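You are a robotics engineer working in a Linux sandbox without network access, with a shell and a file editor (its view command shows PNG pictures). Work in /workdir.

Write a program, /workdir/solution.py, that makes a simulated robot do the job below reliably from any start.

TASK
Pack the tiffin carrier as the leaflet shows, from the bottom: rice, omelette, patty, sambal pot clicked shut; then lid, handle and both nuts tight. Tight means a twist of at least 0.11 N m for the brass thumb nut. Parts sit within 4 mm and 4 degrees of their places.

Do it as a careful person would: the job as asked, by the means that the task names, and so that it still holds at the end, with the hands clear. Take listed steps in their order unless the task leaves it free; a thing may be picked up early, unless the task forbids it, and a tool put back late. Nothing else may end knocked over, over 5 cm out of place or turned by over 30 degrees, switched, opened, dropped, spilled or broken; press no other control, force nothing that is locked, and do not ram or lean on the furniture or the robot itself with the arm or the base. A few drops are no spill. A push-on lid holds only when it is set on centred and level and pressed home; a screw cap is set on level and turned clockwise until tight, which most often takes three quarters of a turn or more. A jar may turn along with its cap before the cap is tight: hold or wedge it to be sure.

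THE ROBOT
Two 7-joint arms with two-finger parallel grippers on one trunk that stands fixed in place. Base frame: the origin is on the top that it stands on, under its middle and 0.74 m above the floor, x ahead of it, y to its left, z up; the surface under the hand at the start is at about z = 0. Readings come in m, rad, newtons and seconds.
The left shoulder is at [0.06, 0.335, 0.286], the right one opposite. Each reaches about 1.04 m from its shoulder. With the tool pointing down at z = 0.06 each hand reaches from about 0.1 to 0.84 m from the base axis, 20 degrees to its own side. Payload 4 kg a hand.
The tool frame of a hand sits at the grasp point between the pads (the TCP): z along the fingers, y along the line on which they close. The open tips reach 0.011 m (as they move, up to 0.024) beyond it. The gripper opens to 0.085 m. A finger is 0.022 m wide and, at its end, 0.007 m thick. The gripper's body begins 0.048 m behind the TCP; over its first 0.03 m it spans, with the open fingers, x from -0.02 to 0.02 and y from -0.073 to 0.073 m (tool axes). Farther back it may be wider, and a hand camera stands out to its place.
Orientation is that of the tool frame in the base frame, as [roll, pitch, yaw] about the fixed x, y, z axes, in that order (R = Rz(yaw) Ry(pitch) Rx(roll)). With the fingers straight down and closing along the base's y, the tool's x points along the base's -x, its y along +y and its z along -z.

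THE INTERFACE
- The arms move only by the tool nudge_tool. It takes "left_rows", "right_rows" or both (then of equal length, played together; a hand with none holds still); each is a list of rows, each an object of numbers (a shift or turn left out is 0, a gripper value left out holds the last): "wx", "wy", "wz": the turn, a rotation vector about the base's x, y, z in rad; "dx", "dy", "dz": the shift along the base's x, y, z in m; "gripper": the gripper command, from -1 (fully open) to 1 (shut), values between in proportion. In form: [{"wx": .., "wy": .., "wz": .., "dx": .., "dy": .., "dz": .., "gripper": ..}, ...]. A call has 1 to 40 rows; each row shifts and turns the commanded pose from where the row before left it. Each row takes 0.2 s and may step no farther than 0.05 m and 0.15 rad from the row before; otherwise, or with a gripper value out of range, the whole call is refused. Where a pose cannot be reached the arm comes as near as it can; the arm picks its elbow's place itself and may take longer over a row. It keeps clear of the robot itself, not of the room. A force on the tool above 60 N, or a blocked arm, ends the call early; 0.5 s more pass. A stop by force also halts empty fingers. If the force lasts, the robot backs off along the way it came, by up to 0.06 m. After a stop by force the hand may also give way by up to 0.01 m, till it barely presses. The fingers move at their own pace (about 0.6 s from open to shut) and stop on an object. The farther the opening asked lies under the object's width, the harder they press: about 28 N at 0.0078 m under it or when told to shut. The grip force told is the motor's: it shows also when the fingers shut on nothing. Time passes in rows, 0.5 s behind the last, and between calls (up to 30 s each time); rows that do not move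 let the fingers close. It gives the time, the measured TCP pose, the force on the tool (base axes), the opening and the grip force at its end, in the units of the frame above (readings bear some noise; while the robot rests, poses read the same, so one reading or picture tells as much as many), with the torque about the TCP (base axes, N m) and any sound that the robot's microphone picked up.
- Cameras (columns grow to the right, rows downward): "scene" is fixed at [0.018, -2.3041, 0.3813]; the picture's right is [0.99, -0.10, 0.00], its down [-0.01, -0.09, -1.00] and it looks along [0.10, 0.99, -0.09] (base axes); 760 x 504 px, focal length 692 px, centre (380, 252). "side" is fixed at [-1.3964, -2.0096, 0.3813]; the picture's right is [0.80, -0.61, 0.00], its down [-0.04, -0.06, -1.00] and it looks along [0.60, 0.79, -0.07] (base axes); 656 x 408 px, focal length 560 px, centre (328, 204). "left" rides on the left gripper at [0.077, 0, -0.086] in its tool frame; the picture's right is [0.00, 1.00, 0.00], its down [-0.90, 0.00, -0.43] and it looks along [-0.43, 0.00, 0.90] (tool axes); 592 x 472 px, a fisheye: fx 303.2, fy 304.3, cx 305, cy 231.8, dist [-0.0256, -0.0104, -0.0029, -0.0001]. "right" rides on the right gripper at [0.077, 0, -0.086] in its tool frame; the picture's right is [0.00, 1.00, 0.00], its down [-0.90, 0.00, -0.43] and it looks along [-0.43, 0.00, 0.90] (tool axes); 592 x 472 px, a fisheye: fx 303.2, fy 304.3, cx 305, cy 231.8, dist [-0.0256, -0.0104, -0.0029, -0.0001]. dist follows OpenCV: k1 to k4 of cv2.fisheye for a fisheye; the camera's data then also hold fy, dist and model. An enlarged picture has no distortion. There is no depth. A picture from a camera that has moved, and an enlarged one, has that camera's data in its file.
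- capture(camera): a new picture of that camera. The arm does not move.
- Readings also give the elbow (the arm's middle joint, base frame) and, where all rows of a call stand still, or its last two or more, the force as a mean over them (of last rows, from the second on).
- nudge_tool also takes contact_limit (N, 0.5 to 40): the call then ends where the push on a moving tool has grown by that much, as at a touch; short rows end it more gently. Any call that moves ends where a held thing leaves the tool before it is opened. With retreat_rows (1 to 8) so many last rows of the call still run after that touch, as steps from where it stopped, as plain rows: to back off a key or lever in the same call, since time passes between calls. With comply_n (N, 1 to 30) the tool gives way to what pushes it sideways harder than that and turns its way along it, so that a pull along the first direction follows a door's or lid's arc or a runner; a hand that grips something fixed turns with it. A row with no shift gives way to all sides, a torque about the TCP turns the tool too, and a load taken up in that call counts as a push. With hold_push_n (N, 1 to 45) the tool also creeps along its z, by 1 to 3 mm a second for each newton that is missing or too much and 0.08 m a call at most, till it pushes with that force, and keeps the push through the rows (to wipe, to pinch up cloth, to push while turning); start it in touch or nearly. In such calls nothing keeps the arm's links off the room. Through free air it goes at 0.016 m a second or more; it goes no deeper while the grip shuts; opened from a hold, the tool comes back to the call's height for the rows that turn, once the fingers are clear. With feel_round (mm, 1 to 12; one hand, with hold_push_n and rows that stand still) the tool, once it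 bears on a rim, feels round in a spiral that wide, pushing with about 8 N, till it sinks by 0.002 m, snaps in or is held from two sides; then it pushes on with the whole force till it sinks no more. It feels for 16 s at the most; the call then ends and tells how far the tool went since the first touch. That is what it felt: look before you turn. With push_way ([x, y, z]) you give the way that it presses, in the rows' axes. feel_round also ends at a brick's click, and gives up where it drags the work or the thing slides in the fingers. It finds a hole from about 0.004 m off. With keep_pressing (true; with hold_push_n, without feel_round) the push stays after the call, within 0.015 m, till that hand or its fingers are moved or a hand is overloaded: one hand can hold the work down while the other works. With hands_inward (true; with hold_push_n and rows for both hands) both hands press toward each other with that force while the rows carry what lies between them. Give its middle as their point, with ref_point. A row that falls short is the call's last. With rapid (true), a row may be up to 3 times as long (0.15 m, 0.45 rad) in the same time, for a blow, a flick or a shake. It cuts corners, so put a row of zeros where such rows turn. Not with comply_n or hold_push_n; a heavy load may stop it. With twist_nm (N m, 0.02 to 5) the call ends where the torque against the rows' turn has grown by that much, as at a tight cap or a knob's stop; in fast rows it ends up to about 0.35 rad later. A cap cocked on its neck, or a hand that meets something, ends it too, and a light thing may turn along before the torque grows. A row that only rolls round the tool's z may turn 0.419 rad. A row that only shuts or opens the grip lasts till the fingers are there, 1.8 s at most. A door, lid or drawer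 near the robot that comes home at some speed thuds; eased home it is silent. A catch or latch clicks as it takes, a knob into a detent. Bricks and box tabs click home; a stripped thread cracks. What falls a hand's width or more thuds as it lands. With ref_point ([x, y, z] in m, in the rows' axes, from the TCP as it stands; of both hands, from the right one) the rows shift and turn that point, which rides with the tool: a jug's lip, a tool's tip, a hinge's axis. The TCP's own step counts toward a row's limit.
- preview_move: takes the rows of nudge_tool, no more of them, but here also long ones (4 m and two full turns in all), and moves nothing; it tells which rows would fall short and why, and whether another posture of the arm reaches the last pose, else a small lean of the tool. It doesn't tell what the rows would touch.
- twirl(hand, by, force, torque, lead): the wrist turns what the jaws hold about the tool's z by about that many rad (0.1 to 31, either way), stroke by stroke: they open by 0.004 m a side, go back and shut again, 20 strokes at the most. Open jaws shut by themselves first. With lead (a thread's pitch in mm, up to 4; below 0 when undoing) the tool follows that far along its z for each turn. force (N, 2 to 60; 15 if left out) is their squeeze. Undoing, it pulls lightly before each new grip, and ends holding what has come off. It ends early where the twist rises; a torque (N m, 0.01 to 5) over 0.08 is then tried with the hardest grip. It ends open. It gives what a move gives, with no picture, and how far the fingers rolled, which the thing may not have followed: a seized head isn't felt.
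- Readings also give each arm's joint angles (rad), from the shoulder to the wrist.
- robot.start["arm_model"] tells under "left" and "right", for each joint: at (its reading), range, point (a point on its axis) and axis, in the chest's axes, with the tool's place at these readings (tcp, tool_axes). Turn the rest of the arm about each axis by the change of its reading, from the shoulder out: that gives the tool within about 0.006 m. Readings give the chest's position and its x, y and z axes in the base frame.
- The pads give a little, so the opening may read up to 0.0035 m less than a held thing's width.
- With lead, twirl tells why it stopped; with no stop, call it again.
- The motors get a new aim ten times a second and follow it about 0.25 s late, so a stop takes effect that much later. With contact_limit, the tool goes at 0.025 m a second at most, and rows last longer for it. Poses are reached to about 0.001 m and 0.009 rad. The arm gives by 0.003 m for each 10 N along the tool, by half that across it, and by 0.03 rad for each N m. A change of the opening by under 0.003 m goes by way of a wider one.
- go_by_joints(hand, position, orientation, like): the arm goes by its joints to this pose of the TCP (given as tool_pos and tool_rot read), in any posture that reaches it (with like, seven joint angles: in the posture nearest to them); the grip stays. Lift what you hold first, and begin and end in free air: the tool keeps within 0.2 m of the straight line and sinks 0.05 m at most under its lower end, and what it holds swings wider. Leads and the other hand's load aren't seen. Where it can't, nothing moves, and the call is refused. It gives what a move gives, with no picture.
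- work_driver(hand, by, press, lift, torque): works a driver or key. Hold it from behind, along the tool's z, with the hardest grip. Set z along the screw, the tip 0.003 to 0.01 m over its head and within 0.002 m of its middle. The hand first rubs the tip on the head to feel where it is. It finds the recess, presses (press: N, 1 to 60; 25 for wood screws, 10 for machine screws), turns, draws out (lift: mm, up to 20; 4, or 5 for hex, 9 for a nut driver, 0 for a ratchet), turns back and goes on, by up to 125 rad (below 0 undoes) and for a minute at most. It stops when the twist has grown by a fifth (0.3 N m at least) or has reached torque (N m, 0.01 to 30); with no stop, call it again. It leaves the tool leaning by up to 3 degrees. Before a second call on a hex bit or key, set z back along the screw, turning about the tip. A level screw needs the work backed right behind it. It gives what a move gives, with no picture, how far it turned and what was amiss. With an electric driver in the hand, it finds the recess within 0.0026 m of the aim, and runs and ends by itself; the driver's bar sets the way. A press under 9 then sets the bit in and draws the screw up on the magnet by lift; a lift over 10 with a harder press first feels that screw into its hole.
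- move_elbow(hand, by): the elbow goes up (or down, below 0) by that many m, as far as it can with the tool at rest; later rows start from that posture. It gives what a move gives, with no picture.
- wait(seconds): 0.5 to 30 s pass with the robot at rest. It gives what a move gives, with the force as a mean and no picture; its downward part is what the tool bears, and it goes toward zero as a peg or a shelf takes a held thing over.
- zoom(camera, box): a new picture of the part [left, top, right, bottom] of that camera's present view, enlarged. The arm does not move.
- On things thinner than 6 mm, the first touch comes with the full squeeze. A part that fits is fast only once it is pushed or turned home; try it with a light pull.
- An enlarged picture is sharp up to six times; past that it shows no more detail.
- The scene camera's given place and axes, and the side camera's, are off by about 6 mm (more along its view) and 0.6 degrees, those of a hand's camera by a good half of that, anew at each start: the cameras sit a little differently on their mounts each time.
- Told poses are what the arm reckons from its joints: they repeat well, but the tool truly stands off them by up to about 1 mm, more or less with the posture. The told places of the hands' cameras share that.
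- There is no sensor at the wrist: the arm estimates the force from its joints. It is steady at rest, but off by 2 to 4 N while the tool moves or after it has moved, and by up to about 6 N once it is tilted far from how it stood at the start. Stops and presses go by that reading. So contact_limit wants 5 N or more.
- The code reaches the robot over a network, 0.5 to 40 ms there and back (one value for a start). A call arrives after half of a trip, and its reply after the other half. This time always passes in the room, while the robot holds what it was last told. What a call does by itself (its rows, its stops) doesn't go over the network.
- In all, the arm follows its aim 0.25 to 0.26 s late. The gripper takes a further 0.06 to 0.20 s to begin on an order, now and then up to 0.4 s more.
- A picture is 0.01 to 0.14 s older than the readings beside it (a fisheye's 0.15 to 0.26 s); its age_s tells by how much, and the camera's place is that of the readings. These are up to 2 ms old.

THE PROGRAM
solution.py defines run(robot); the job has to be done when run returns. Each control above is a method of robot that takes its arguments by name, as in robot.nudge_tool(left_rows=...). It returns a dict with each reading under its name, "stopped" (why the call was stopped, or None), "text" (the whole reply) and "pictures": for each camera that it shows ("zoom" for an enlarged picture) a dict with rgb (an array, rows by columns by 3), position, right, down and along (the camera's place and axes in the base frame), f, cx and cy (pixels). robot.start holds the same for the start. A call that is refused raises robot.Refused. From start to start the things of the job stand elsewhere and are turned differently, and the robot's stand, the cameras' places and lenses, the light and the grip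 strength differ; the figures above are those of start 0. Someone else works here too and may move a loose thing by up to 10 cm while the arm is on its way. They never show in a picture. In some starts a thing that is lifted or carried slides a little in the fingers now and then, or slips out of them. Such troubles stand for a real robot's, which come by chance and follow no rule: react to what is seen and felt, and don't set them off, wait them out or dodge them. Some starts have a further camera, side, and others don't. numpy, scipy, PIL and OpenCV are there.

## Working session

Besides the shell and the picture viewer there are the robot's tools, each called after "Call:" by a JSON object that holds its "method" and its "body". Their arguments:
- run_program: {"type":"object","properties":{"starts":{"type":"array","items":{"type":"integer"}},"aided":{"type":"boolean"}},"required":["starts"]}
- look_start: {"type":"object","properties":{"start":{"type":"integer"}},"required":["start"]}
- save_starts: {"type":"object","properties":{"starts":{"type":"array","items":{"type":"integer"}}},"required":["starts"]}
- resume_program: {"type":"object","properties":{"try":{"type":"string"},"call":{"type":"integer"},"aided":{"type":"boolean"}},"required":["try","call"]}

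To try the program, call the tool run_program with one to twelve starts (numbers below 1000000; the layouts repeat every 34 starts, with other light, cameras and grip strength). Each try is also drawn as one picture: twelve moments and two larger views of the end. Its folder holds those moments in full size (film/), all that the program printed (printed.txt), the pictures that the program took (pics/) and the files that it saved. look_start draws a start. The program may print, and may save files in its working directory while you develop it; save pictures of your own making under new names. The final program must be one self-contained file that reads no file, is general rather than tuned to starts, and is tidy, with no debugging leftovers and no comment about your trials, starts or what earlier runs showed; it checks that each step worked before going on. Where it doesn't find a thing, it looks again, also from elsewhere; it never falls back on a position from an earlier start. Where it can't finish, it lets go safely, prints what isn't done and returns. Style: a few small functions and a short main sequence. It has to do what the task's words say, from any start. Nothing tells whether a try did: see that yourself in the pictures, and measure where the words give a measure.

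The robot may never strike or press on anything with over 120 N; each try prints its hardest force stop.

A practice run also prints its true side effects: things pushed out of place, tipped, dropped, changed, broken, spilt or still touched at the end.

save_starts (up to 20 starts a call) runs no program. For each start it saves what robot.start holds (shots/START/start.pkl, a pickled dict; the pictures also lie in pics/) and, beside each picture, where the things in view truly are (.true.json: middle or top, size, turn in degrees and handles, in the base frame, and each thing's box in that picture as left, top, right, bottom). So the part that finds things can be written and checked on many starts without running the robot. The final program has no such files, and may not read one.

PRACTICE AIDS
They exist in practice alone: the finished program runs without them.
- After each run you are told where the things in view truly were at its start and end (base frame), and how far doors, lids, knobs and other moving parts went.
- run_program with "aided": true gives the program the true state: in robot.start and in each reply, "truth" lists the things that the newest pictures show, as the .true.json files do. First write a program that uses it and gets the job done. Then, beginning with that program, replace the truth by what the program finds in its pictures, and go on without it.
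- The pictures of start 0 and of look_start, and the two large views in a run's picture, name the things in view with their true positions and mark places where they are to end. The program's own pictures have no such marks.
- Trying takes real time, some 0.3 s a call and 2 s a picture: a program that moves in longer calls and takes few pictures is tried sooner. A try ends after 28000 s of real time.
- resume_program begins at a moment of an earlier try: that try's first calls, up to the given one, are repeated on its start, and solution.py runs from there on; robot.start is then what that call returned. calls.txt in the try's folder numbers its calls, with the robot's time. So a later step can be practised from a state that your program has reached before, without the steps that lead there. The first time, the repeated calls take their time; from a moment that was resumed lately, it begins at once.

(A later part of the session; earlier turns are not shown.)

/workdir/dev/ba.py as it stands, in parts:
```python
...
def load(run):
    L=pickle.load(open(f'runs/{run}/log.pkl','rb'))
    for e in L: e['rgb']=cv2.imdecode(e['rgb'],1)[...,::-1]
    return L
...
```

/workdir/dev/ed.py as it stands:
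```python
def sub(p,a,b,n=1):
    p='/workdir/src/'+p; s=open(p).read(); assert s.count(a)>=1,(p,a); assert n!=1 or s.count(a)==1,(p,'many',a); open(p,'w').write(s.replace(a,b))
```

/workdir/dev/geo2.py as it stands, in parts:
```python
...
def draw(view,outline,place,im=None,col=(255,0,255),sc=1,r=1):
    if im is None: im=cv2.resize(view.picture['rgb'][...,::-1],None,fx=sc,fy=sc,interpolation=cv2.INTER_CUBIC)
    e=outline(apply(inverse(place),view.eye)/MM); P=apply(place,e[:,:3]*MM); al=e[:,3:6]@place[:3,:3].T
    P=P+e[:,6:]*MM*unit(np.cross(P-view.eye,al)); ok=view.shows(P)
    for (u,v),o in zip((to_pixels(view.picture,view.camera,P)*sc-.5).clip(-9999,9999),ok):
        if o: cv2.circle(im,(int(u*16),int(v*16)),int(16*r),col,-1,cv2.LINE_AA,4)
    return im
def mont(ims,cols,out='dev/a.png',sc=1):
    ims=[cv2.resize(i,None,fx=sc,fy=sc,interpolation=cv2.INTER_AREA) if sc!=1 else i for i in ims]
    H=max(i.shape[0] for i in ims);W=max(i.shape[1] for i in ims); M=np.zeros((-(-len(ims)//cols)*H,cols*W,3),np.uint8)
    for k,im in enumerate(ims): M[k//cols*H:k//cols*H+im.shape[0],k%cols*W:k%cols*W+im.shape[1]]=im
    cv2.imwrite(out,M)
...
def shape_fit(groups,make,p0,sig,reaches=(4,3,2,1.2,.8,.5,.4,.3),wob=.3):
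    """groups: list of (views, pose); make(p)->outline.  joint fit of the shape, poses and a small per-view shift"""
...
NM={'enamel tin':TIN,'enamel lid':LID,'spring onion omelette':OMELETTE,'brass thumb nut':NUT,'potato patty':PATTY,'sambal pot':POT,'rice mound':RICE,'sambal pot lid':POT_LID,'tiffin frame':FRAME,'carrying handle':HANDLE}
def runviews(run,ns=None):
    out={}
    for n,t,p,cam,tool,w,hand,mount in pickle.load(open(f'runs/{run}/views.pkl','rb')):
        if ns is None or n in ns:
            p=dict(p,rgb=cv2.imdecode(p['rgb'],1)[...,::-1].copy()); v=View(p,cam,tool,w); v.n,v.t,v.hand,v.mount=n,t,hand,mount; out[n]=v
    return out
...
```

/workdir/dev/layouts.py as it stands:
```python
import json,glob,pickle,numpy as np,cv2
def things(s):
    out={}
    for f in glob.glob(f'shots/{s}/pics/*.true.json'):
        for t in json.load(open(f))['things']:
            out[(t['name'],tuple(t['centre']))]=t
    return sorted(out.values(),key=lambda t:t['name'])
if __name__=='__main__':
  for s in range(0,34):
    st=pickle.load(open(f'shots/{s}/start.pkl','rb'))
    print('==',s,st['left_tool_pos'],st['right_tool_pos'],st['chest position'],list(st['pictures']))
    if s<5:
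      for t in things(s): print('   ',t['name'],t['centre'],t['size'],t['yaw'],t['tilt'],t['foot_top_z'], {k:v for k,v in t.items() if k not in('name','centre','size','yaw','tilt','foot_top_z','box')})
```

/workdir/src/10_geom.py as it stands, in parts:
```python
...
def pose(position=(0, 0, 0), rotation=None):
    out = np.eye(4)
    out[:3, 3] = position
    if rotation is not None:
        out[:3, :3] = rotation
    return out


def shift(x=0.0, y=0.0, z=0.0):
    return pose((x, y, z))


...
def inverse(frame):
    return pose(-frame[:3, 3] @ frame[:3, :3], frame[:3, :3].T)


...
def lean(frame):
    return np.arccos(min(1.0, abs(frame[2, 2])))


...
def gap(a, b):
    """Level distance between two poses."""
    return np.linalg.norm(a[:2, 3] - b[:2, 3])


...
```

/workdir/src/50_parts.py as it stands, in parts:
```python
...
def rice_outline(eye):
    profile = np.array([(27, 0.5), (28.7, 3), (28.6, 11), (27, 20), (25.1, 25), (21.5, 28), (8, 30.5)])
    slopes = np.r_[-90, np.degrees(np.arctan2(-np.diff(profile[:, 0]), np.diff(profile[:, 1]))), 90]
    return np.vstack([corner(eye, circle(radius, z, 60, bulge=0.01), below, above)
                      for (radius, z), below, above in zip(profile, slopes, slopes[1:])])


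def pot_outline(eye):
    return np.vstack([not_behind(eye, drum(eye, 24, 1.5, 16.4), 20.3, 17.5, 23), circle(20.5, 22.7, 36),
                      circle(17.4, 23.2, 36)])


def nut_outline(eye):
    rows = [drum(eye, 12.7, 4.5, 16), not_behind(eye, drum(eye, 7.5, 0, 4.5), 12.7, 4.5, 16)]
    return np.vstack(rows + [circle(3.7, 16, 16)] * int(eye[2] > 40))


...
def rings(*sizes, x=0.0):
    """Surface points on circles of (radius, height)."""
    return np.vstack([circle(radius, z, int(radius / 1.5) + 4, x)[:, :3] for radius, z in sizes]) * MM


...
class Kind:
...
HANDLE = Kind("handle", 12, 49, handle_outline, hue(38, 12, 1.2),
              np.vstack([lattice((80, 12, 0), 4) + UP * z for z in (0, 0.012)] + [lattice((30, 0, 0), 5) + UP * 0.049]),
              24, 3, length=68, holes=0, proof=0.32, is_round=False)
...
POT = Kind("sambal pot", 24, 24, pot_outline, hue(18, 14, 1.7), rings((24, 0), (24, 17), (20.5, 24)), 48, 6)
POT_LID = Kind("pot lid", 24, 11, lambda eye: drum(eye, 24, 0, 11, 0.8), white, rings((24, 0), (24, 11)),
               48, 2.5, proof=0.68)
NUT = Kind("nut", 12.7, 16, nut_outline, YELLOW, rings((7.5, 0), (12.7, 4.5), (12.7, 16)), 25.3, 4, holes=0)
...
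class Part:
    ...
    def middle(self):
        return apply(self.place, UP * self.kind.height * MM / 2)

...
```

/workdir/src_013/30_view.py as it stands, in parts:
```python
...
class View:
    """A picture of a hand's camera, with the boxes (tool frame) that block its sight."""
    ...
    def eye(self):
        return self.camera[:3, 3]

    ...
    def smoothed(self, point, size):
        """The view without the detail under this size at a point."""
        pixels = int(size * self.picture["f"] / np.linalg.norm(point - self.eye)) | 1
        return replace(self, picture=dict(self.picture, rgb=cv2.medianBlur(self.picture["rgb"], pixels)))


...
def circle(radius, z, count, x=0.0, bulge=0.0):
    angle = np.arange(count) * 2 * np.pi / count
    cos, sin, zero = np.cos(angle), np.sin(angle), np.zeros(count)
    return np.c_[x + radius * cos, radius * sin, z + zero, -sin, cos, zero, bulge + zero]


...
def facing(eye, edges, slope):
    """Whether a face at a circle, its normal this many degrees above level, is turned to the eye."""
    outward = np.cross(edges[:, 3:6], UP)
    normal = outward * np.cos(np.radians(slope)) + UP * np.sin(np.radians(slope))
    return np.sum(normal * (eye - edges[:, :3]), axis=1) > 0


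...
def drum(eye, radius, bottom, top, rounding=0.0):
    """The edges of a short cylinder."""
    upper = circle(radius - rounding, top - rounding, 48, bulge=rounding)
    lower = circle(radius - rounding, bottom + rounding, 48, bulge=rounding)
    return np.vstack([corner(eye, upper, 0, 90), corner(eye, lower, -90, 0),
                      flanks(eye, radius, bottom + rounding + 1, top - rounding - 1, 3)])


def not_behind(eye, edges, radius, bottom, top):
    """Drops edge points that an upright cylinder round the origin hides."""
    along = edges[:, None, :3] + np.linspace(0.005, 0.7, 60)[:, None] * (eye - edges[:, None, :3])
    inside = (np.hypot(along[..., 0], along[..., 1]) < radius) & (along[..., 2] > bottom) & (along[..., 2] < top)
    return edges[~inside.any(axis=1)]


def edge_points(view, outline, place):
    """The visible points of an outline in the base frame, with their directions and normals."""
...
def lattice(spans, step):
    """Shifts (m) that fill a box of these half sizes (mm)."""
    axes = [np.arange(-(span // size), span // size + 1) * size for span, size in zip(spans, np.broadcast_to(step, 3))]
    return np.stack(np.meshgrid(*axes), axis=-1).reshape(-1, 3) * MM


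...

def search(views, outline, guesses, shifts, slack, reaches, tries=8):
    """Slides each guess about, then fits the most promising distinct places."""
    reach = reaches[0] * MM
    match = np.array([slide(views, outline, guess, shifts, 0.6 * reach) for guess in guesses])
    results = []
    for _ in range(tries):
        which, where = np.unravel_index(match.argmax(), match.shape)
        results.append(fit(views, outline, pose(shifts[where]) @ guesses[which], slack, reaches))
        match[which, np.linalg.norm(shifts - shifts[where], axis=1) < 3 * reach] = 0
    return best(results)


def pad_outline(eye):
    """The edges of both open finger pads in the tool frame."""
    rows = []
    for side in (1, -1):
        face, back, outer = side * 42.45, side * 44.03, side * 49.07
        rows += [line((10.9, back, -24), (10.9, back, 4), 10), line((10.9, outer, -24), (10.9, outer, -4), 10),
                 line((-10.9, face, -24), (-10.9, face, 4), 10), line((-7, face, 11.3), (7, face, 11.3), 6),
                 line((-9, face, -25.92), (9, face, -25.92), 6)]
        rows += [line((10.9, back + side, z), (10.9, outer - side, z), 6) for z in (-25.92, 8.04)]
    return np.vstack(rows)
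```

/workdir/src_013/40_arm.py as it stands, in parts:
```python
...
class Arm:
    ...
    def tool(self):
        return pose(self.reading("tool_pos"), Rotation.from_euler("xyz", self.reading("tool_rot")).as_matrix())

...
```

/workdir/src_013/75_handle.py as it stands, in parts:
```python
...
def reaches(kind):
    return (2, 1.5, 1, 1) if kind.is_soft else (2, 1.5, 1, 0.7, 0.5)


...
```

View /workdir/dev/a.png

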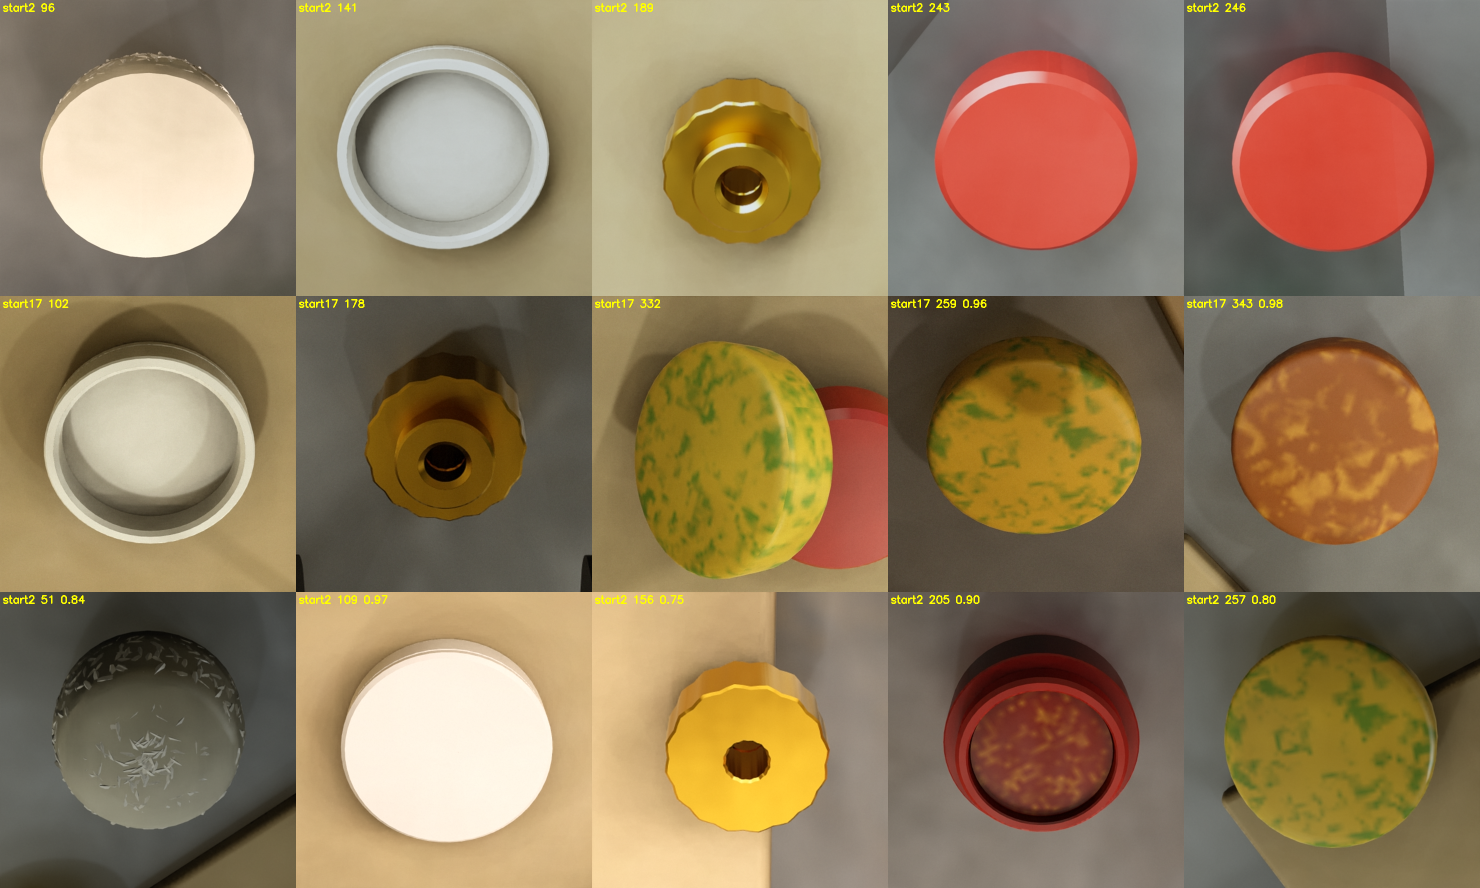

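```bash
cd /workdir; cat dev/mk_bench.py; cat dev/t_hold.py; cat > /tmp/t.py <<'E'
exec(open('dev/geo2.py').read())
F={'RICE':[('015_start2',n) for n in(96,99,102)],'POT_LID':[('015_start2',n) for n in(141,144,147)]+[('015_start17',n) for n in(102,105,108)],
   'NUT':[('015_start2',n) for n in(189,192,195)]+[('015_start17',n) for n in(178,181,184)],'POT':[('015_start2',n) for n in(243,246,249)]}
out={}
for k,L in F.items():
    K=globals()[k]; out[k]=[]
    for run,n in L:
        v=runviews(run,[n])[n]; t=[t for t in v.t if NM.get(t['name']) is K]; t=min(t,key=lambda t:np.linalg.norm(np.array(t['centre'])-v.tool[:3,3]))
        out[k].append((v,pose((*t['centre'][:2],t['foot_top_z'][0]))@K.flip))
pickle.dump({k:[((v.picture,v.camera,v.tool,v.screens),p) for v,p in L] for k,L in out.items()},open('/tmp/flipped.pkl','wb'))
g=lambda k:[([v],p) for v,p in out[k]]
shape_fit(g('POT_LID'),lambda p:(lambda eye:np.vstack([drum(eye,p['r'],0,11,.8),circle(p['ri'],0,36)])),dict(r=24,ri=21.8),{},reaches=(1,.7,.5,.4,.3))
shape_fit(g('POT'),lambda p:(lambda eye:np.vstack([drum(eye,p['r'],1.5,16.4),circle(p['ri'],0,36)])),dict(r=24,ri=22.5),{},reaches=(1,.7,.5,.4,.3))
shape_fit(g('RICE'),lambda p:(lambda eye:np.vstack([circle(p['r'],0,60)])),dict(r=27),{},reaches=(2,1,.7,.5,.4,.3))
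mont([draw(v,globals()[k].outline,p,r=1.5) for k in out for v,p in out[k][::3]],3,sc=.8)
E
python /tmp/t.py
```

```text
exec(open('dev/geo2.py').read())
import re
out=[]
for r in sorted(glob.glob('runs/012_*')+glob.glob('runs/011_*')):
    T=open(r+'/out.txt').read().split('\n'); run=r[5:]; V=runviews(run); N=notes(run); kind=None; prev=None
    for i,l in enumerate(T):
        m=re.match(r'\[(\d+) \d+s\]\s+(.*)',l)
        if not m: continue
        n,s=int(m[1]),m[2]
        if s.startswith('PACK'): kind=s[5:]
        what=None
        if s.startswith('hold'): what,k='hold',kind
        g=re.match(r'locate (.*?) \d\.\d\d',s)
        if g and 'ONCARRIER neg' not in T[i+1]: what,k=('table' if 'plan' in T[i-1] else 'carrier'),g[1]
        if what and n in V and n in N:
            v=V[n]; K=[a for a in NM.values() if a.name==k][0]; mid=Part(K,N[n][1]).middle
            c=[t for t in v.t if NM.get(t['name']) is K]
            if not c: continue
            t=min(c,key=lambda t:np.linalg.norm(t['centre']-mid))
            if np.linalg.norm(t['centre']-mid)>.02: continue
            out.append((run,n,what,k,v.picture,v.camera,v.tool,v.screens,N[n][0],t))
pickle.dump([o for o in out if o[3] in('tin','handle')],open('/tmp/bench.pkl','wb'))
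pickle.dump([o for o in out if o[3] not in('tin','handle')],open('/tmp/bench2.pkl','wb'))
import collections; print(collections.Counter((o[2],o[3]) for o in out)); print(out[1][-1])
exec(open('dev/geo2.py').read())
import time
cv2.setNumThreads(1)
KS={k.name:k for k in NM.values()}
B=[b for f in ('/tmp/bench.pkl','/tmp/bench2.pkl') for b in pickle.load(open(f,'rb')) if b[2]=='hold' and b[3] in sys.argv[1:] and b[-1]['tilt']<=2]
def go(v,K,hold,P,Y,tries,margin):
    tool=v.tool; slack=(2,.5,2,1,2,0 if K.is_round else 2)
    guesses=[tool@turn(y=a)@inverse(hold)@turn(z=b) for a in P for b in ((0,) if K.is_round else Y)]
    R=[fit([v],K.outline,guesses[0],slack,(3,*reaches(K))),search([v],K.outline,guesses,lattice((6,0,8),1)@tool[:3,:3].T,slack,reaches(K),tries=tries)]
    return R[int(R[1][1]>R[0][1]+margin)]
for kn in sys.argv[1:]:
 K=KS[kn]
 for name,a in dict(old=((0,.1,-.1),(0,),4,.05),more=((0,.05,-.05,.1,-.1),(0,.04,-.04),8,.02),more5=((0,.05,-.05,.1,-.1),(0,.04,-.04),8,.05)).items():
  for big in (0,1):
    rng=np.random.default_rng(0); E=[];S=[];bad=[]
    for run,n,w,k,p,cam,tool,scr,g,t in B*2:
        if k!=kn: continue
        v=View(p,cam,tool,scr); f=1+1.5*big
        P=pose(np.array(t['centre'])-[0,0,t['size'][2]/2])@turn(z=heading(g) if K.is_round else np.radians(t['yaw'])+np.pi*round((heading(g)-np.radians(t['yaw']))/np.pi))
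        hold=inverse(P)@tool; hold=hold@turn(y=rng.normal(0,.02*f))@shift(rng.normal(0,.001*f),0,rng.normal(0,.0012*f))
        Q,s=go(v,K,hold,*a); e=np.r_[gap(Q,P)*1e3,abs(Q[2,3]-P[2,3])*1e3,abs(np.degrees(lean(Q))-t['tilt']),0 if K.is_round else abs(np.degrees(difference(Q,P)[5]))]; E.append(e); S.append(s)
        if e[0]>2.2 or e[1]>3 or e[2]>2.5 or e[3]>1.5: bad.append((run[4:],n))
    E=np.array(E); print('%-10s %-7s'%(kn,name+str(big)),'med',np.median(E,0),'max',E.max(0),len(bad),'/',len(E),'score',np.percentile(S,[0,50]),bad[:4],flush=True)
{'r': 24.17, 'ri': 21.9} inl 1.0 wob [0.   0.   0.07]
  pose err [0.26 0.27 0.  ] -0.0
  pose err [ 0.14  0.13 -0.  ] 0.0
  pose err [-0.27  0.03  0.  ] -0.0
  pose err [-0.69 -0.73 -0.  ] 0.0
  pose err [-0.73 -0.47 -0.  ] -0.0
  pose err [-0.55 -0.32 -0.  ] -0.0
{'r': 23.8, 'ri': 22.0} inl 0.87 wob [0.   0.   0.07]
  pose err [-0.05 -0.9   0.  ] 0.0
  pose err [-0.47 -0.78  0.  ] 0.0
  pose err [-0.37 -0.67 -0.  ] 0.0
{'r': 27.78} inl 0.94 wob [0.   0.   0.08]
  pose err [-0.36 -0.64  0.  ] -0.0
  pose err [-0.08 -0.92 -0.  ] -0.0
  pose err [-0.88 -0.69 -0.  ] 0.0
```

View /workdir/dev/a.png

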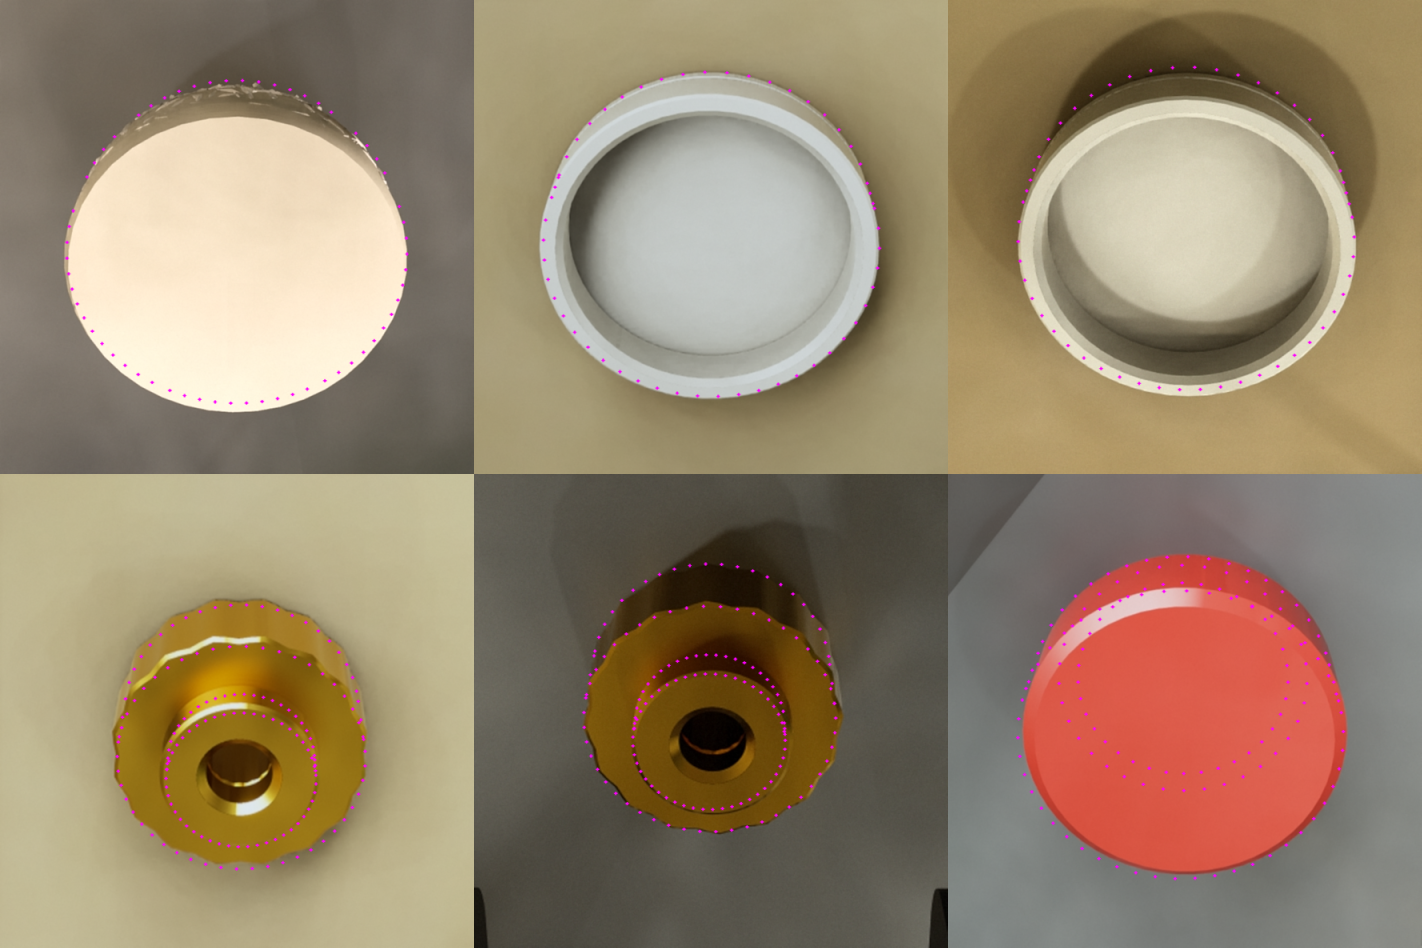

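```bash
cd /workdir; cat > /tmp/e.py <<'E'
exec(open('dev/ed.py').read())
sub('50_parts.py','''[(27, 0.5), (28.7, 3),''','''[(27.8, 0), (28.7, 3),''')
sub('50_parts.py','''bulge=0.01), below, above)''','''bulge=0.01 * (z > 0)), below, above)''')
sub('50_parts.py','''    return np.vstack([not_behind(eye, drum(eye, 24, 1.5, 16.4), 20.3, 17.5, 23), circle(20.5, 22.7, 36),
                      circle(17.4, 23.2, 36)])
''','''    ends = [circle(20.5, 22.7, 36), circle(17.4, 23.2, 36)] if eye[2] > 0 else [circle(22, 0, 36)]
    return np.vstack([not_behind(eye, drum(eye, 24, 1.5, 16.4), 20.3, 17.5, 23), *ends])


def pot_lid_outline(eye):
    rim, floor = circle(21.9, 0, 36), circle(20.6, 9, 36)
    hollow = [] if eye[2] > 0 else [rim, floor[~facing(eye, floor, 0)]]
    return np.vstack([drum(eye, 24, 0, 11, 0.8), *hollow])
''')
sub('50_parts.py','''POT_LID = Kind("pot lid", 24, 11, lambda eye: drum(eye, 24, 0, 11, 0.8), white, rings((24, 0), (24, 11)),
               48, 2.5, proof=0.68)''','''POT_LID = Kind("pot lid", 24, 11, pot_lid_outline, white, rings((24, 0), (24, 11)), 48, 2.5, proof=0.6)''')
E
python /tmp/e.py; cat > /tmp/t.py <<'E'
exec(open('dev/geo2.py').read())
out={k:[(View(*v),p) for v,p in L] for k,L in pickle.load(open('/tmp/flipped.pkl','rb')).items()}
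g=lambda k:[([v],p) for v,p in out[k]]
def mk(p):
    def o(eye):
        f=circle(p['rf'],p['zf'],36); c=circle(p['rf'],p['zc'],36)
        return np.vstack([drum(eye,24,0,11,.8),circle(21.9,0,36),f[~facing(eye,f,0)],c])
    return o
shape_fit(g('POT_LID'),mk,dict(rf=20.4,zf=9,zc=1.5),{},reaches=(1,.7,.5,.4,.3))
E
python /tmp/t.py; cat > dev/t_flip.py <<'E'
exec(open('dev/geo2.py').read())
import re; cv2.setNumThreads(1)
out={k:[(View(*v),p) for v,p in L] for k,L in pickle.load(open('/tmp/flipped.pkl','rb')).items()}
def both(v,K,P):
    if K.is_soft: v=v.smoothed(Part(K,P).middle,.0025)
    slack=(3,3,2,8,8,0) if K is NUT else (3,3,.7,1.5,1.5,0)
    if P[2,2]<0: P=P@K.flip
    R=[search([v],K.outline,[Q],lattice((9,9,0),1),slack,reaches(K)) for Q in (P,P@K.flip)]
    return [r[1] for r in R]+[len(edge_points(v,K.outline,r[0])[0]) for r in R]
B=[b for b in pickle.load(open('/tmp/bench2.pkl','rb')) if b[2]!='hold']
for k in sys.argv[1:]:
    K=globals()[k]
    print(k,'flipped'); print(np.array([both(v,K,p) for v,p in out[k]]).T)
    U=np.array([both(View(p,cam,tool,scr),K,g) for run,n,w,kn,p,cam,tool,scr,g,t in B if kn==K.name and t['tilt']<25 and lean(g)<.4])
    U=U[np.argsort(U[:,0]-U[:,1])]; print(' upright',len(U)); print(U[:12].T)
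E
python dev/t_flip.py RICE POT_LID POT NUT
```

```text
{'rf': 20.86, 'zf': 7.51, 'zc': 1.0} inl 0.89 wob [0.   0.   0.08]
  pose err [0.26 0.15 0.  ] -0.0
  pose err [0.06 0.05 0.  ] -0.0
  pose err [-0.17  0.01  0.  ] -0.0
  pose err [-0.57 -0.63  0.  ] -0.0
  pose err [-0.59 -0.47  0.  ] 0.0
  pose err [-0.52 -0.18 -0.  ] 0.0
RICE flipped
[[ 0.42  0.42  0.41]
 [ 0.86  0.75  0.91]
 [60.   60.   60.  ]
 [93.   93.   93.  ]]
 upright 55
[[  0.45   0.51   0.56   0.65   0.42   0.63   0.64   0.59   0.63   0.61   0.55   0.71]
 [  0.48   0.42   0.46   0.52   0.26   0.47   0.47   0.41   0.45   0.43   0.34   0.5 ]
 [ 60.    60.    60.    60.    60.    60.    60.    60.    60.    60.    60.    60.  ]
 [ 93.   108.   112.   112.    90.   112.    93.    93.    93.    93.    88.    92.  ]]
POT_LID flipped
[[  0.86   0.89   0.91   0.94   0.92   0.96]
 [  0.64   0.63   0.66   0.46   0.71   0.43]
 [ 54.    54.    54.    54.    54.    54.  ]
 [111.   111.   112.   111.   111.   112.  ]]
 upright 35
[[  0.41   0.41   0.41   0.58   0.62   0.61   0.76   0.81   0.82   0.83   0.84   0.87]
 [  0.26   0.27   0.27   0.29   0.3    0.28   0.37   0.4    0.4    0.41   0.41   0.44]
 [ 54.    54.    54.    54.    54.    54.    54.    54.    54.    54.    54.    54.  ]
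 [111.   111.   111.   112.   111.   111.   111.   111.   111.   112.   111.   111.  ]]
POT flipped
[[  0.29   0.26   0.3 ]
 [  0.78   0.83   0.75]
 [138.   138.   138.  ]
 [109.   109.   109.  ]]
 upright 40
[[  0.46   0.7    0.69   0.75   0.79   0.71   0.78   0.83   0.85   0.83   0.87   0.81]
 [  0.37   0.47   0.46   0.52   0.55   0.46   0.48   0.51   0.5    0.48   0.52   0.43]
 [145.   139.   139.   145.   140.   139.   145.   145.   139.   145.   145.   145.  ]
 [109.   109.   109.   109.   109.   109.   109.   109.   109.   109.   109.   109.  ]]
NUT flipped
[[  0.52   0.55   0.56   0.61   0.64   0.56]
 [  0.65   0.7    0.36   0.66   0.66   0.69]
 [ 92.    91.    92.    92.    91.    92.  ]
 [152.   152.   152.   151.   152.   152.  ]]
 upright 98
[[  0.57   0.48   0.6    0.58   0.57   0.59   0.59   0.57   0.6    0.59   0.55   0.59]
 [  0.48   0.39   0.5    0.47   0.45   0.45   0.45   0.42   0.44   0.43   0.39   0.43]
 [ 92.    92.    92.    92.    91.    92.    92.    92.    92.    91.    91.    91.  ]
 [152.   152.   152.   152.   152.   152.   152.   153.   152.   151.   152.   153.  ]]
```

```bash
cd /workdir; cat > /tmp/e.py <<'E'
exec(open('dev/ed.py').read())
sub('50_parts.py','''    rim, floor = circle(21.9, 0, 36), circle(20.6, 9, 36)
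    hollow = [] if eye[2] > 0 else [rim, floor[~facing(eye, floor, 0)]]
''','''    rim, floor = circle(20.9, 1, 48), circle(20.9, 7.5, 48)
    hollow = [] if eye[2] > 0 else [rim[facing(eye, rim, 0)], floor[~facing(eye, floor, 0)]]
''')
E
python /tmp/e.py; python dev/t_flip.py POT_LID; cat > /tmp/t.py <<'E'
exec(open('dev/geo2.py').read())
out={k:[(View(*v),p) for v,p in L] for k,L in pickle.load(open('/tmp/flipped.pkl','rb')).items()}
ims=[]
for k,idx in(('POT_LID',(0,3,5)),('NUT',(0,2,4))):
  K=globals()[k]
  for i in idx:
    v,P=out[k][i]; Q,s=search([v],K.outline,[P],lattice((9,9,0),1),(3,3,2,8,8,0) if K is NUT else (3,3,.7,1.5,1.5,0),reaches(K)); ims.append(draw(v,K.outline,Q,r=1.5)); print(s)
mont(ims,3,sc=.7)
E
python /tmp/t.py
```

```text
POT_LID flipped
[[  0.86   0.89   0.91   0.94   0.92   0.96]
 [  0.79   0.81   0.82   0.37   0.38   0.39]
 [ 54.    54.    54.    54.    54.    54.  ]
 [102.   102.   102.   102.   102.   102.  ]]
 upright 35
[[  0.41   0.41   0.41   0.62   0.61   0.58   0.76   0.8    0.82   0.81   0.83   0.84]
 [  0.26   0.25   0.25   0.33   0.32   0.27   0.41   0.43   0.44   0.44   0.45   0.45]
 [ 54.    54.    54.    54.    54.    54.    54.    54.    54.    54.    54.    54.  ]
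 [102.   102.   102.   102.   102.   102.   102.   102.   102.   102.   102.   102.  ]]
0.7941188579144225
0.36627932306683403
0.3927567876847197
0.6532926471808187
0.35750260234287634
0.6645061885090634
```

View /workdir/dev/a.png

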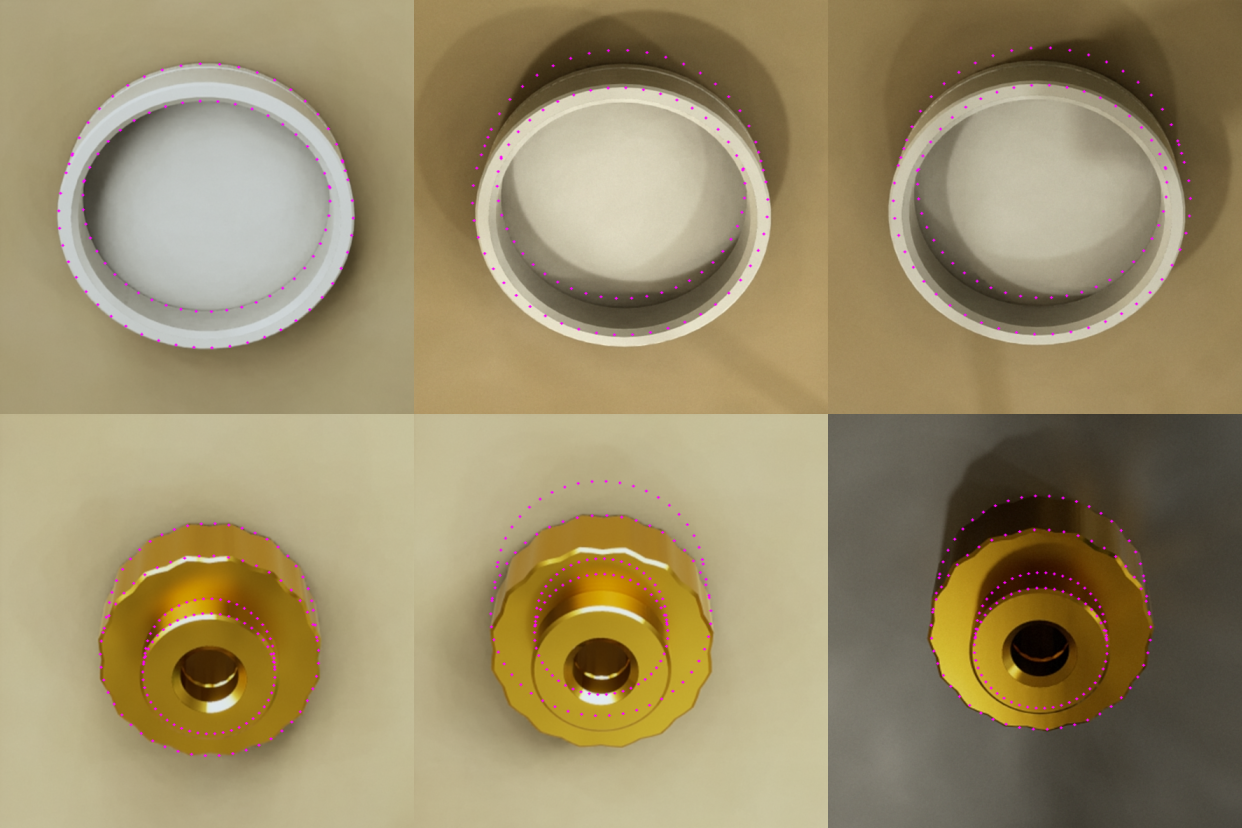

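```bash
cd /workdir; cat > /tmp/e.py <<'E'
exec(open('dev/ed.py').read())
sub('50_parts.py','''    rim, floor = circle(20.9, 1, 48), circle(20.9, 7.5, 48)
    hollow = [] if eye[2] > 0 else [rim[facing(eye, rim, 0)], floor[~facing(eye, floor, 0)]]
    return np.vstack([drum(eye, 24, 0, 11, 0.8), *hollow])
''','''    if eye[2] > 0:
        return drum(eye, 24, 0, 11, 0.8)
    rim, floor = circle(20.9, 1, 48), circle(20.9, 7.5, 48)
    return np.vstack([drum(eye, 24.1, 0, 10), rim[facing(eye, rim, 0)], floor[~facing(eye, floor, 0)]])
''')
sub('50_parts.py','''    return np.vstack(rows + [circle(3.7, 16, 16)] * int(eye[2] > 40))''','''    return np.vstack(rows + [circle(3.7, 16, 16)] * int(eye[2] > 40) + [circle(3.1, 0.8, 24)] * int(eye[2] < -40))''')
sub('50_parts.py','''not_behind(eye, drum(eye, 7.5, 0, 4.5), 12.7, 4.5, 16)]''','''not_behind(eye, drum(eye, 7.7, 0.5, 4.5), 12.7, 4.5, 16)]''')
E
python /tmp/e.py; python dev/t_flip.py POT_LID NUT
```

```text
POT_LID flipped
[[  0.86   0.89   0.91   0.94   0.92   0.96]
 [  0.86   0.86   0.86   0.4    0.87   0.89]
 [ 54.    54.    54.    54.    54.    54.  ]
 [120.   121.   121.   121.   121.   121.  ]]
 upright 35
[[  0.58   0.41   0.61   0.62   0.41   0.41   0.76   0.82   0.84   0.81   0.78   0.86]
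 [  0.56   0.39   0.57   0.58   0.31   0.3    0.57   0.59   0.58   0.55   0.52   0.58]
 [ 54.    54.    54.    54.    54.    54.    54.    54.    54.    54.    54.    54.  ]
 [121.   121.   121.   121.   121.   121.   121.   122.   121.   121.   122.   121.  ]]
NUT flipped
[[  0.52   0.55   0.56   0.61   0.64   0.56]
 [  0.41   0.66   0.68   0.69   0.67   0.74]
 [ 92.    91.    92.    92.    91.    92.  ]
 [172.   176.   175.   176.   175.   176.  ]]
 upright 98
[[  0.57   0.48   0.58   0.6    0.57   0.59   0.57   0.59   0.55   0.58   0.59   0.6 ]
 [  0.47   0.37   0.46   0.47   0.43   0.44   0.42   0.43   0.38   0.4    0.41   0.41]
 [ 92.    92.    92.    92.    91.    92.    92.    91.    91.    92.    92.    92.  ]
 [176.   176.   176.   176.   175.   175.   176.   176.   176.   176.   176.   175.  ]]
```

```bash
cd /workdir; cat > dev/t_loc.py <<'E'
exec(open('dev/geo2.py').read())
cv2.setNumThreads(1); KS={k.name:k for k in NM.values()}
src=open('src/30_view.py').read(); a=src.index('def search('); b=src.index('def pad_outline')
exec(src[a:b].replace('3 * reach',sys.argv[1]+' * reach'))
B=[b for f in ('/tmp/bench.pkl','/tmp/bench2.pkl') for b in pickle.load(open(f,'rb')) if b[2]!='hold']
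rng=np.random.default_rng(0)
for kn,K in KS.items():
    E=[];S=[]
    for run,n,w,k,p,cam,tool,scr,g,t in [b for b in B if b[3]==kn][:70]:
        if t['tilt']>3 or lean(g)>.05: continue
        v=View(p,cam,tool,scr); P=shift(*(np.array(t['centre'][:2])-Part(K,g).middle[:2]))@g
        if K.is_soft: v=v.smoothed(Part(K,P).middle,.0025)
        Q,s=search([v],K.outline,[shift(*rng.uniform(-.006,.006,2))@P],lattice((9,9,0),1),(3,3,2,8,8,0) if K is NUT else (3,3,.7,1.5,1.5,0 if K.is_round else 4),reaches(K)); E.append(gap(Q,P)*1e3); S.append(s)
    if E: print('%-11s'%kn,len(E),'err',np.percentile(E,[50,90,100]),'>2:',np.sum(np.array(E)>2),'score',np.percentile(S,[0,10,50]),flush=True)
E
python dev/t_loc.py 3 > /tmp/a.txt & python dev/t_loc.py 1.4 > /tmp/b.txt; wait; cat /tmp/a.txt; echo; cat /tmp/b.txt
```

```text
tin         67 err [0.55 1.02 2.07] >2: 2 score [0.51 0.62 0.74]
lid         25 err [0.64 1.1  1.15] >2: 0 score [0.72 0.76 0.86]
omelette    45 err [0.64 1.07 1.27] >2: 0 score [0.61 0.84 0.91]
nut         68 err [0.53 3.52 4.61] >2: 14 score [0.55 0.6  0.7 ]
patty       34 err [0.52 0.77 1.76] >2: 0 score [0.54 0.8  0.89]
sambal pot  39 err [0.69 1.13 1.38] >2: 0 score [0.45 0.75 0.87]
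rice        46 err [0.91 1.86 2.52] >2: 3 score [0.47 0.54 0.7 ]
pot lid     30 err [0.56 1.22 3.37] >2: 1 score [0.41 0.57 0.87]
handle      29 err [0.97 4.32 4.99] >2: 10 score [0.29 0.32 0.46]

tin         67 err [0.57 1.05 2.07] >2: 2 score [0.52 0.62 0.76]
lid         25 err [0.64 1.1  1.16] >2: 0 score [0.72 0.76 0.86]
omelette    45 err [0.64 1.07 1.27] >2: 0 score [0.61 0.84 0.91]
nut         68 err [0.62 3.52 4.48] >2: 13 score [0.55 0.6  0.71]
patty       34 err [0.53 0.72 1.76] >2: 0 score [0.54 0.8  0.89]
sambal pot  39 err [0.67 1.14 1.38] >2: 0 score [0.66 0.75 0.87]
rice        46 err [0.86 1.95 2.52] >2: 3 score [0.52 0.55 0.71]
pot lid     30 err [0.63 1.27 3.73] >2: 3 score [0.53 0.61 0.88]
handle      29 err [0.95 4.26 4.82] >2: 8 score [0.29 0.33 0.47]
```

```bash
cd /workdir; sed -i 's/< 3 \* reach\] = 0/< 1.5 * reach] = 0/' src/30_view.py; cat > /tmp/t.py <<'E'
exec(open('dev/geo2.py').read())
KS={k.name:k for k in NM.values()}
B=[b for f in ('/tmp/bench.pkl','/tmp/bench2.pkl') for b in pickle.load(open(f,'rb')) if b[2]!='hold']
rng=np.random.default_rng(0); ims=[]
for kn in('nut','handle','pot lid'):
    K=KS[kn]; c=0
    for run,n,w,k,p,cam,tool,scr,g,t in [b for b in B if b[3]==kn][:70]:
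        if t['tilt']>3 or lean(g)>.05: continue
        v=View(p,cam,tool,scr); P=shift(*(np.array(t['centre'][:2])-Part(K,g).middle[:2]))@g
        Q,s=search([v],K.outline,[shift(*rng.uniform(-.006,.006,2))@P],lattice((9,9,0),1),(3,3,2,8,8,0) if K is NUT else (3,3,.7,1.5,1.5,0 if K.is_round else 4),reaches(K))
        if gap(Q,P)>.002:
            print(kn,run,n,w,'%.2f'%s,(inverse(P)@Q)[:3,3]*1e3,'mid err',(Part(K,Q).middle-t['centre'])*1e3,'lean %.1f'%np.degrees(lean(Q)),t['tilt']); c+=1
            if c<(4 if K is not HANDLE else 7): ims.append(draw(v,K.outline,Q,r=1.5))
mont(ims,4,sc=.62)
E
python /tmp/t.py
```

```text
nut 012_start13 647 table 0.70 [2.08 0.72 1.12] mid err [2.   0.58 1.15] lean 1.1 0
nut 012_start13 741 carrier 0.59 [ 2.85 -1.54 -1.04] mid err [0.96 2.78 4.87] lean 2.4 0
nut 012_start13 825 carrier 0.59 [ 2.42 -2.1  -0.94] mid err [1.39 2.26 4.96] lean 4.1 0
nut 012_start17 755 carrier 0.62 [ 3.04  0.39 -1.21] mid err [2.05 1.33 4.81] lean 4.8 0
nut 012_start17 840 carrier 0.65 [ 2.66  0.46 -1.63] mid err [1.8  1.41 3.98] lean 3.1 0
nut 012_start26 590 table 0.65 [ 1.55 -1.56  1.24] mid err [ 1.56 -1.6   1.2 ] lean 0.3 0
nut 012_start26 692 carrier 0.60 [ 2.67 -1.56 -2.15] mid err [0.9  2.63 3.93] lean 3.7 0
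nut 012_start3 574 table 0.69 [ 0.26  2.51 -0.55] mid err [ 0.2   2.46 -1.27] lean 0.4 0
nut 012_start3 681 carrier 0.58 [ 4.36 -0.32 -0.78] mid err [0.21 3.99 5.5 ] lean 3.1 0
nut 012_start3 768 carrier 0.59 [ 2.33 -1.43 -1.59] mid err [1.29 2.22 4.03] lean 1.5 0
nut 012_start31 929 carrier 0.63 [ 2.9  -2.95 -1.07] mid err [1.51 3.26 4.67] lean 3.5 0
nut 012_start31 1010 carrier 0.56 [ 2.99 -2.19 -1.15] mid err [0.93 3.13 5.18] lean 2.8 0
nut 012_start33 656 carrier 0.56 [ 3.53 -0.69 -1.33] mid err [0.53 3.17 4.49] lean 2.7 0
nut 012_start33 745 carrier 0.56 [ 1.7  -3.81 -1.59] mid err [3.38 1.73 4.4 ] lean 2.9 0
handle 012_start13 603 table 0.37 [-0.25  4.77 -0.02] mid err [-4.84  0.03  0.45] lean 0.2 0
handle 012_start26 543 table 0.39 [ 0.51 -3.74  0.07] mid err [3.76 0.24 0.6 ] lean 0.4 0
handle 012_start31 791 table 0.29 [ 0.18  4.83 -0.  ] mid err [-4.76  0.43  0.4 ] lean 0.1 0
handle 012_start33 513 table 0.35 [-1.77  3.67  0.25] mid err [-3.83 -1.95  0.7 ] lean 1.0 0
handle 012_start4 804 table 0.33 [ 0.02  4.53 -0.07] mid err [-4.47  0.54  0.39] lean 0.4 0
handle 012_start5 718 table 0.35 [-0.43  3.92 -0.02] mid err [-3.91 -0.58  0.49] lean 0.2 0
pot lid 012_start17 549 carrier 0.61 [ 3.74  0.02 -0.16] mid err [-3.25 -1.94 -5.22] lean 0.8 0
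pot lid 012_start3 464 carrier 0.53 [2.38 0.21 0.12] mid err [-1.   -2.16 -3.9 ] lean 0.5 0
pot lid 012_start31 735 carrier 0.55 [ 2.95  0.03 -0.02] mid err [-1.43 -2.6  -4.36] lean 0.3 0
```

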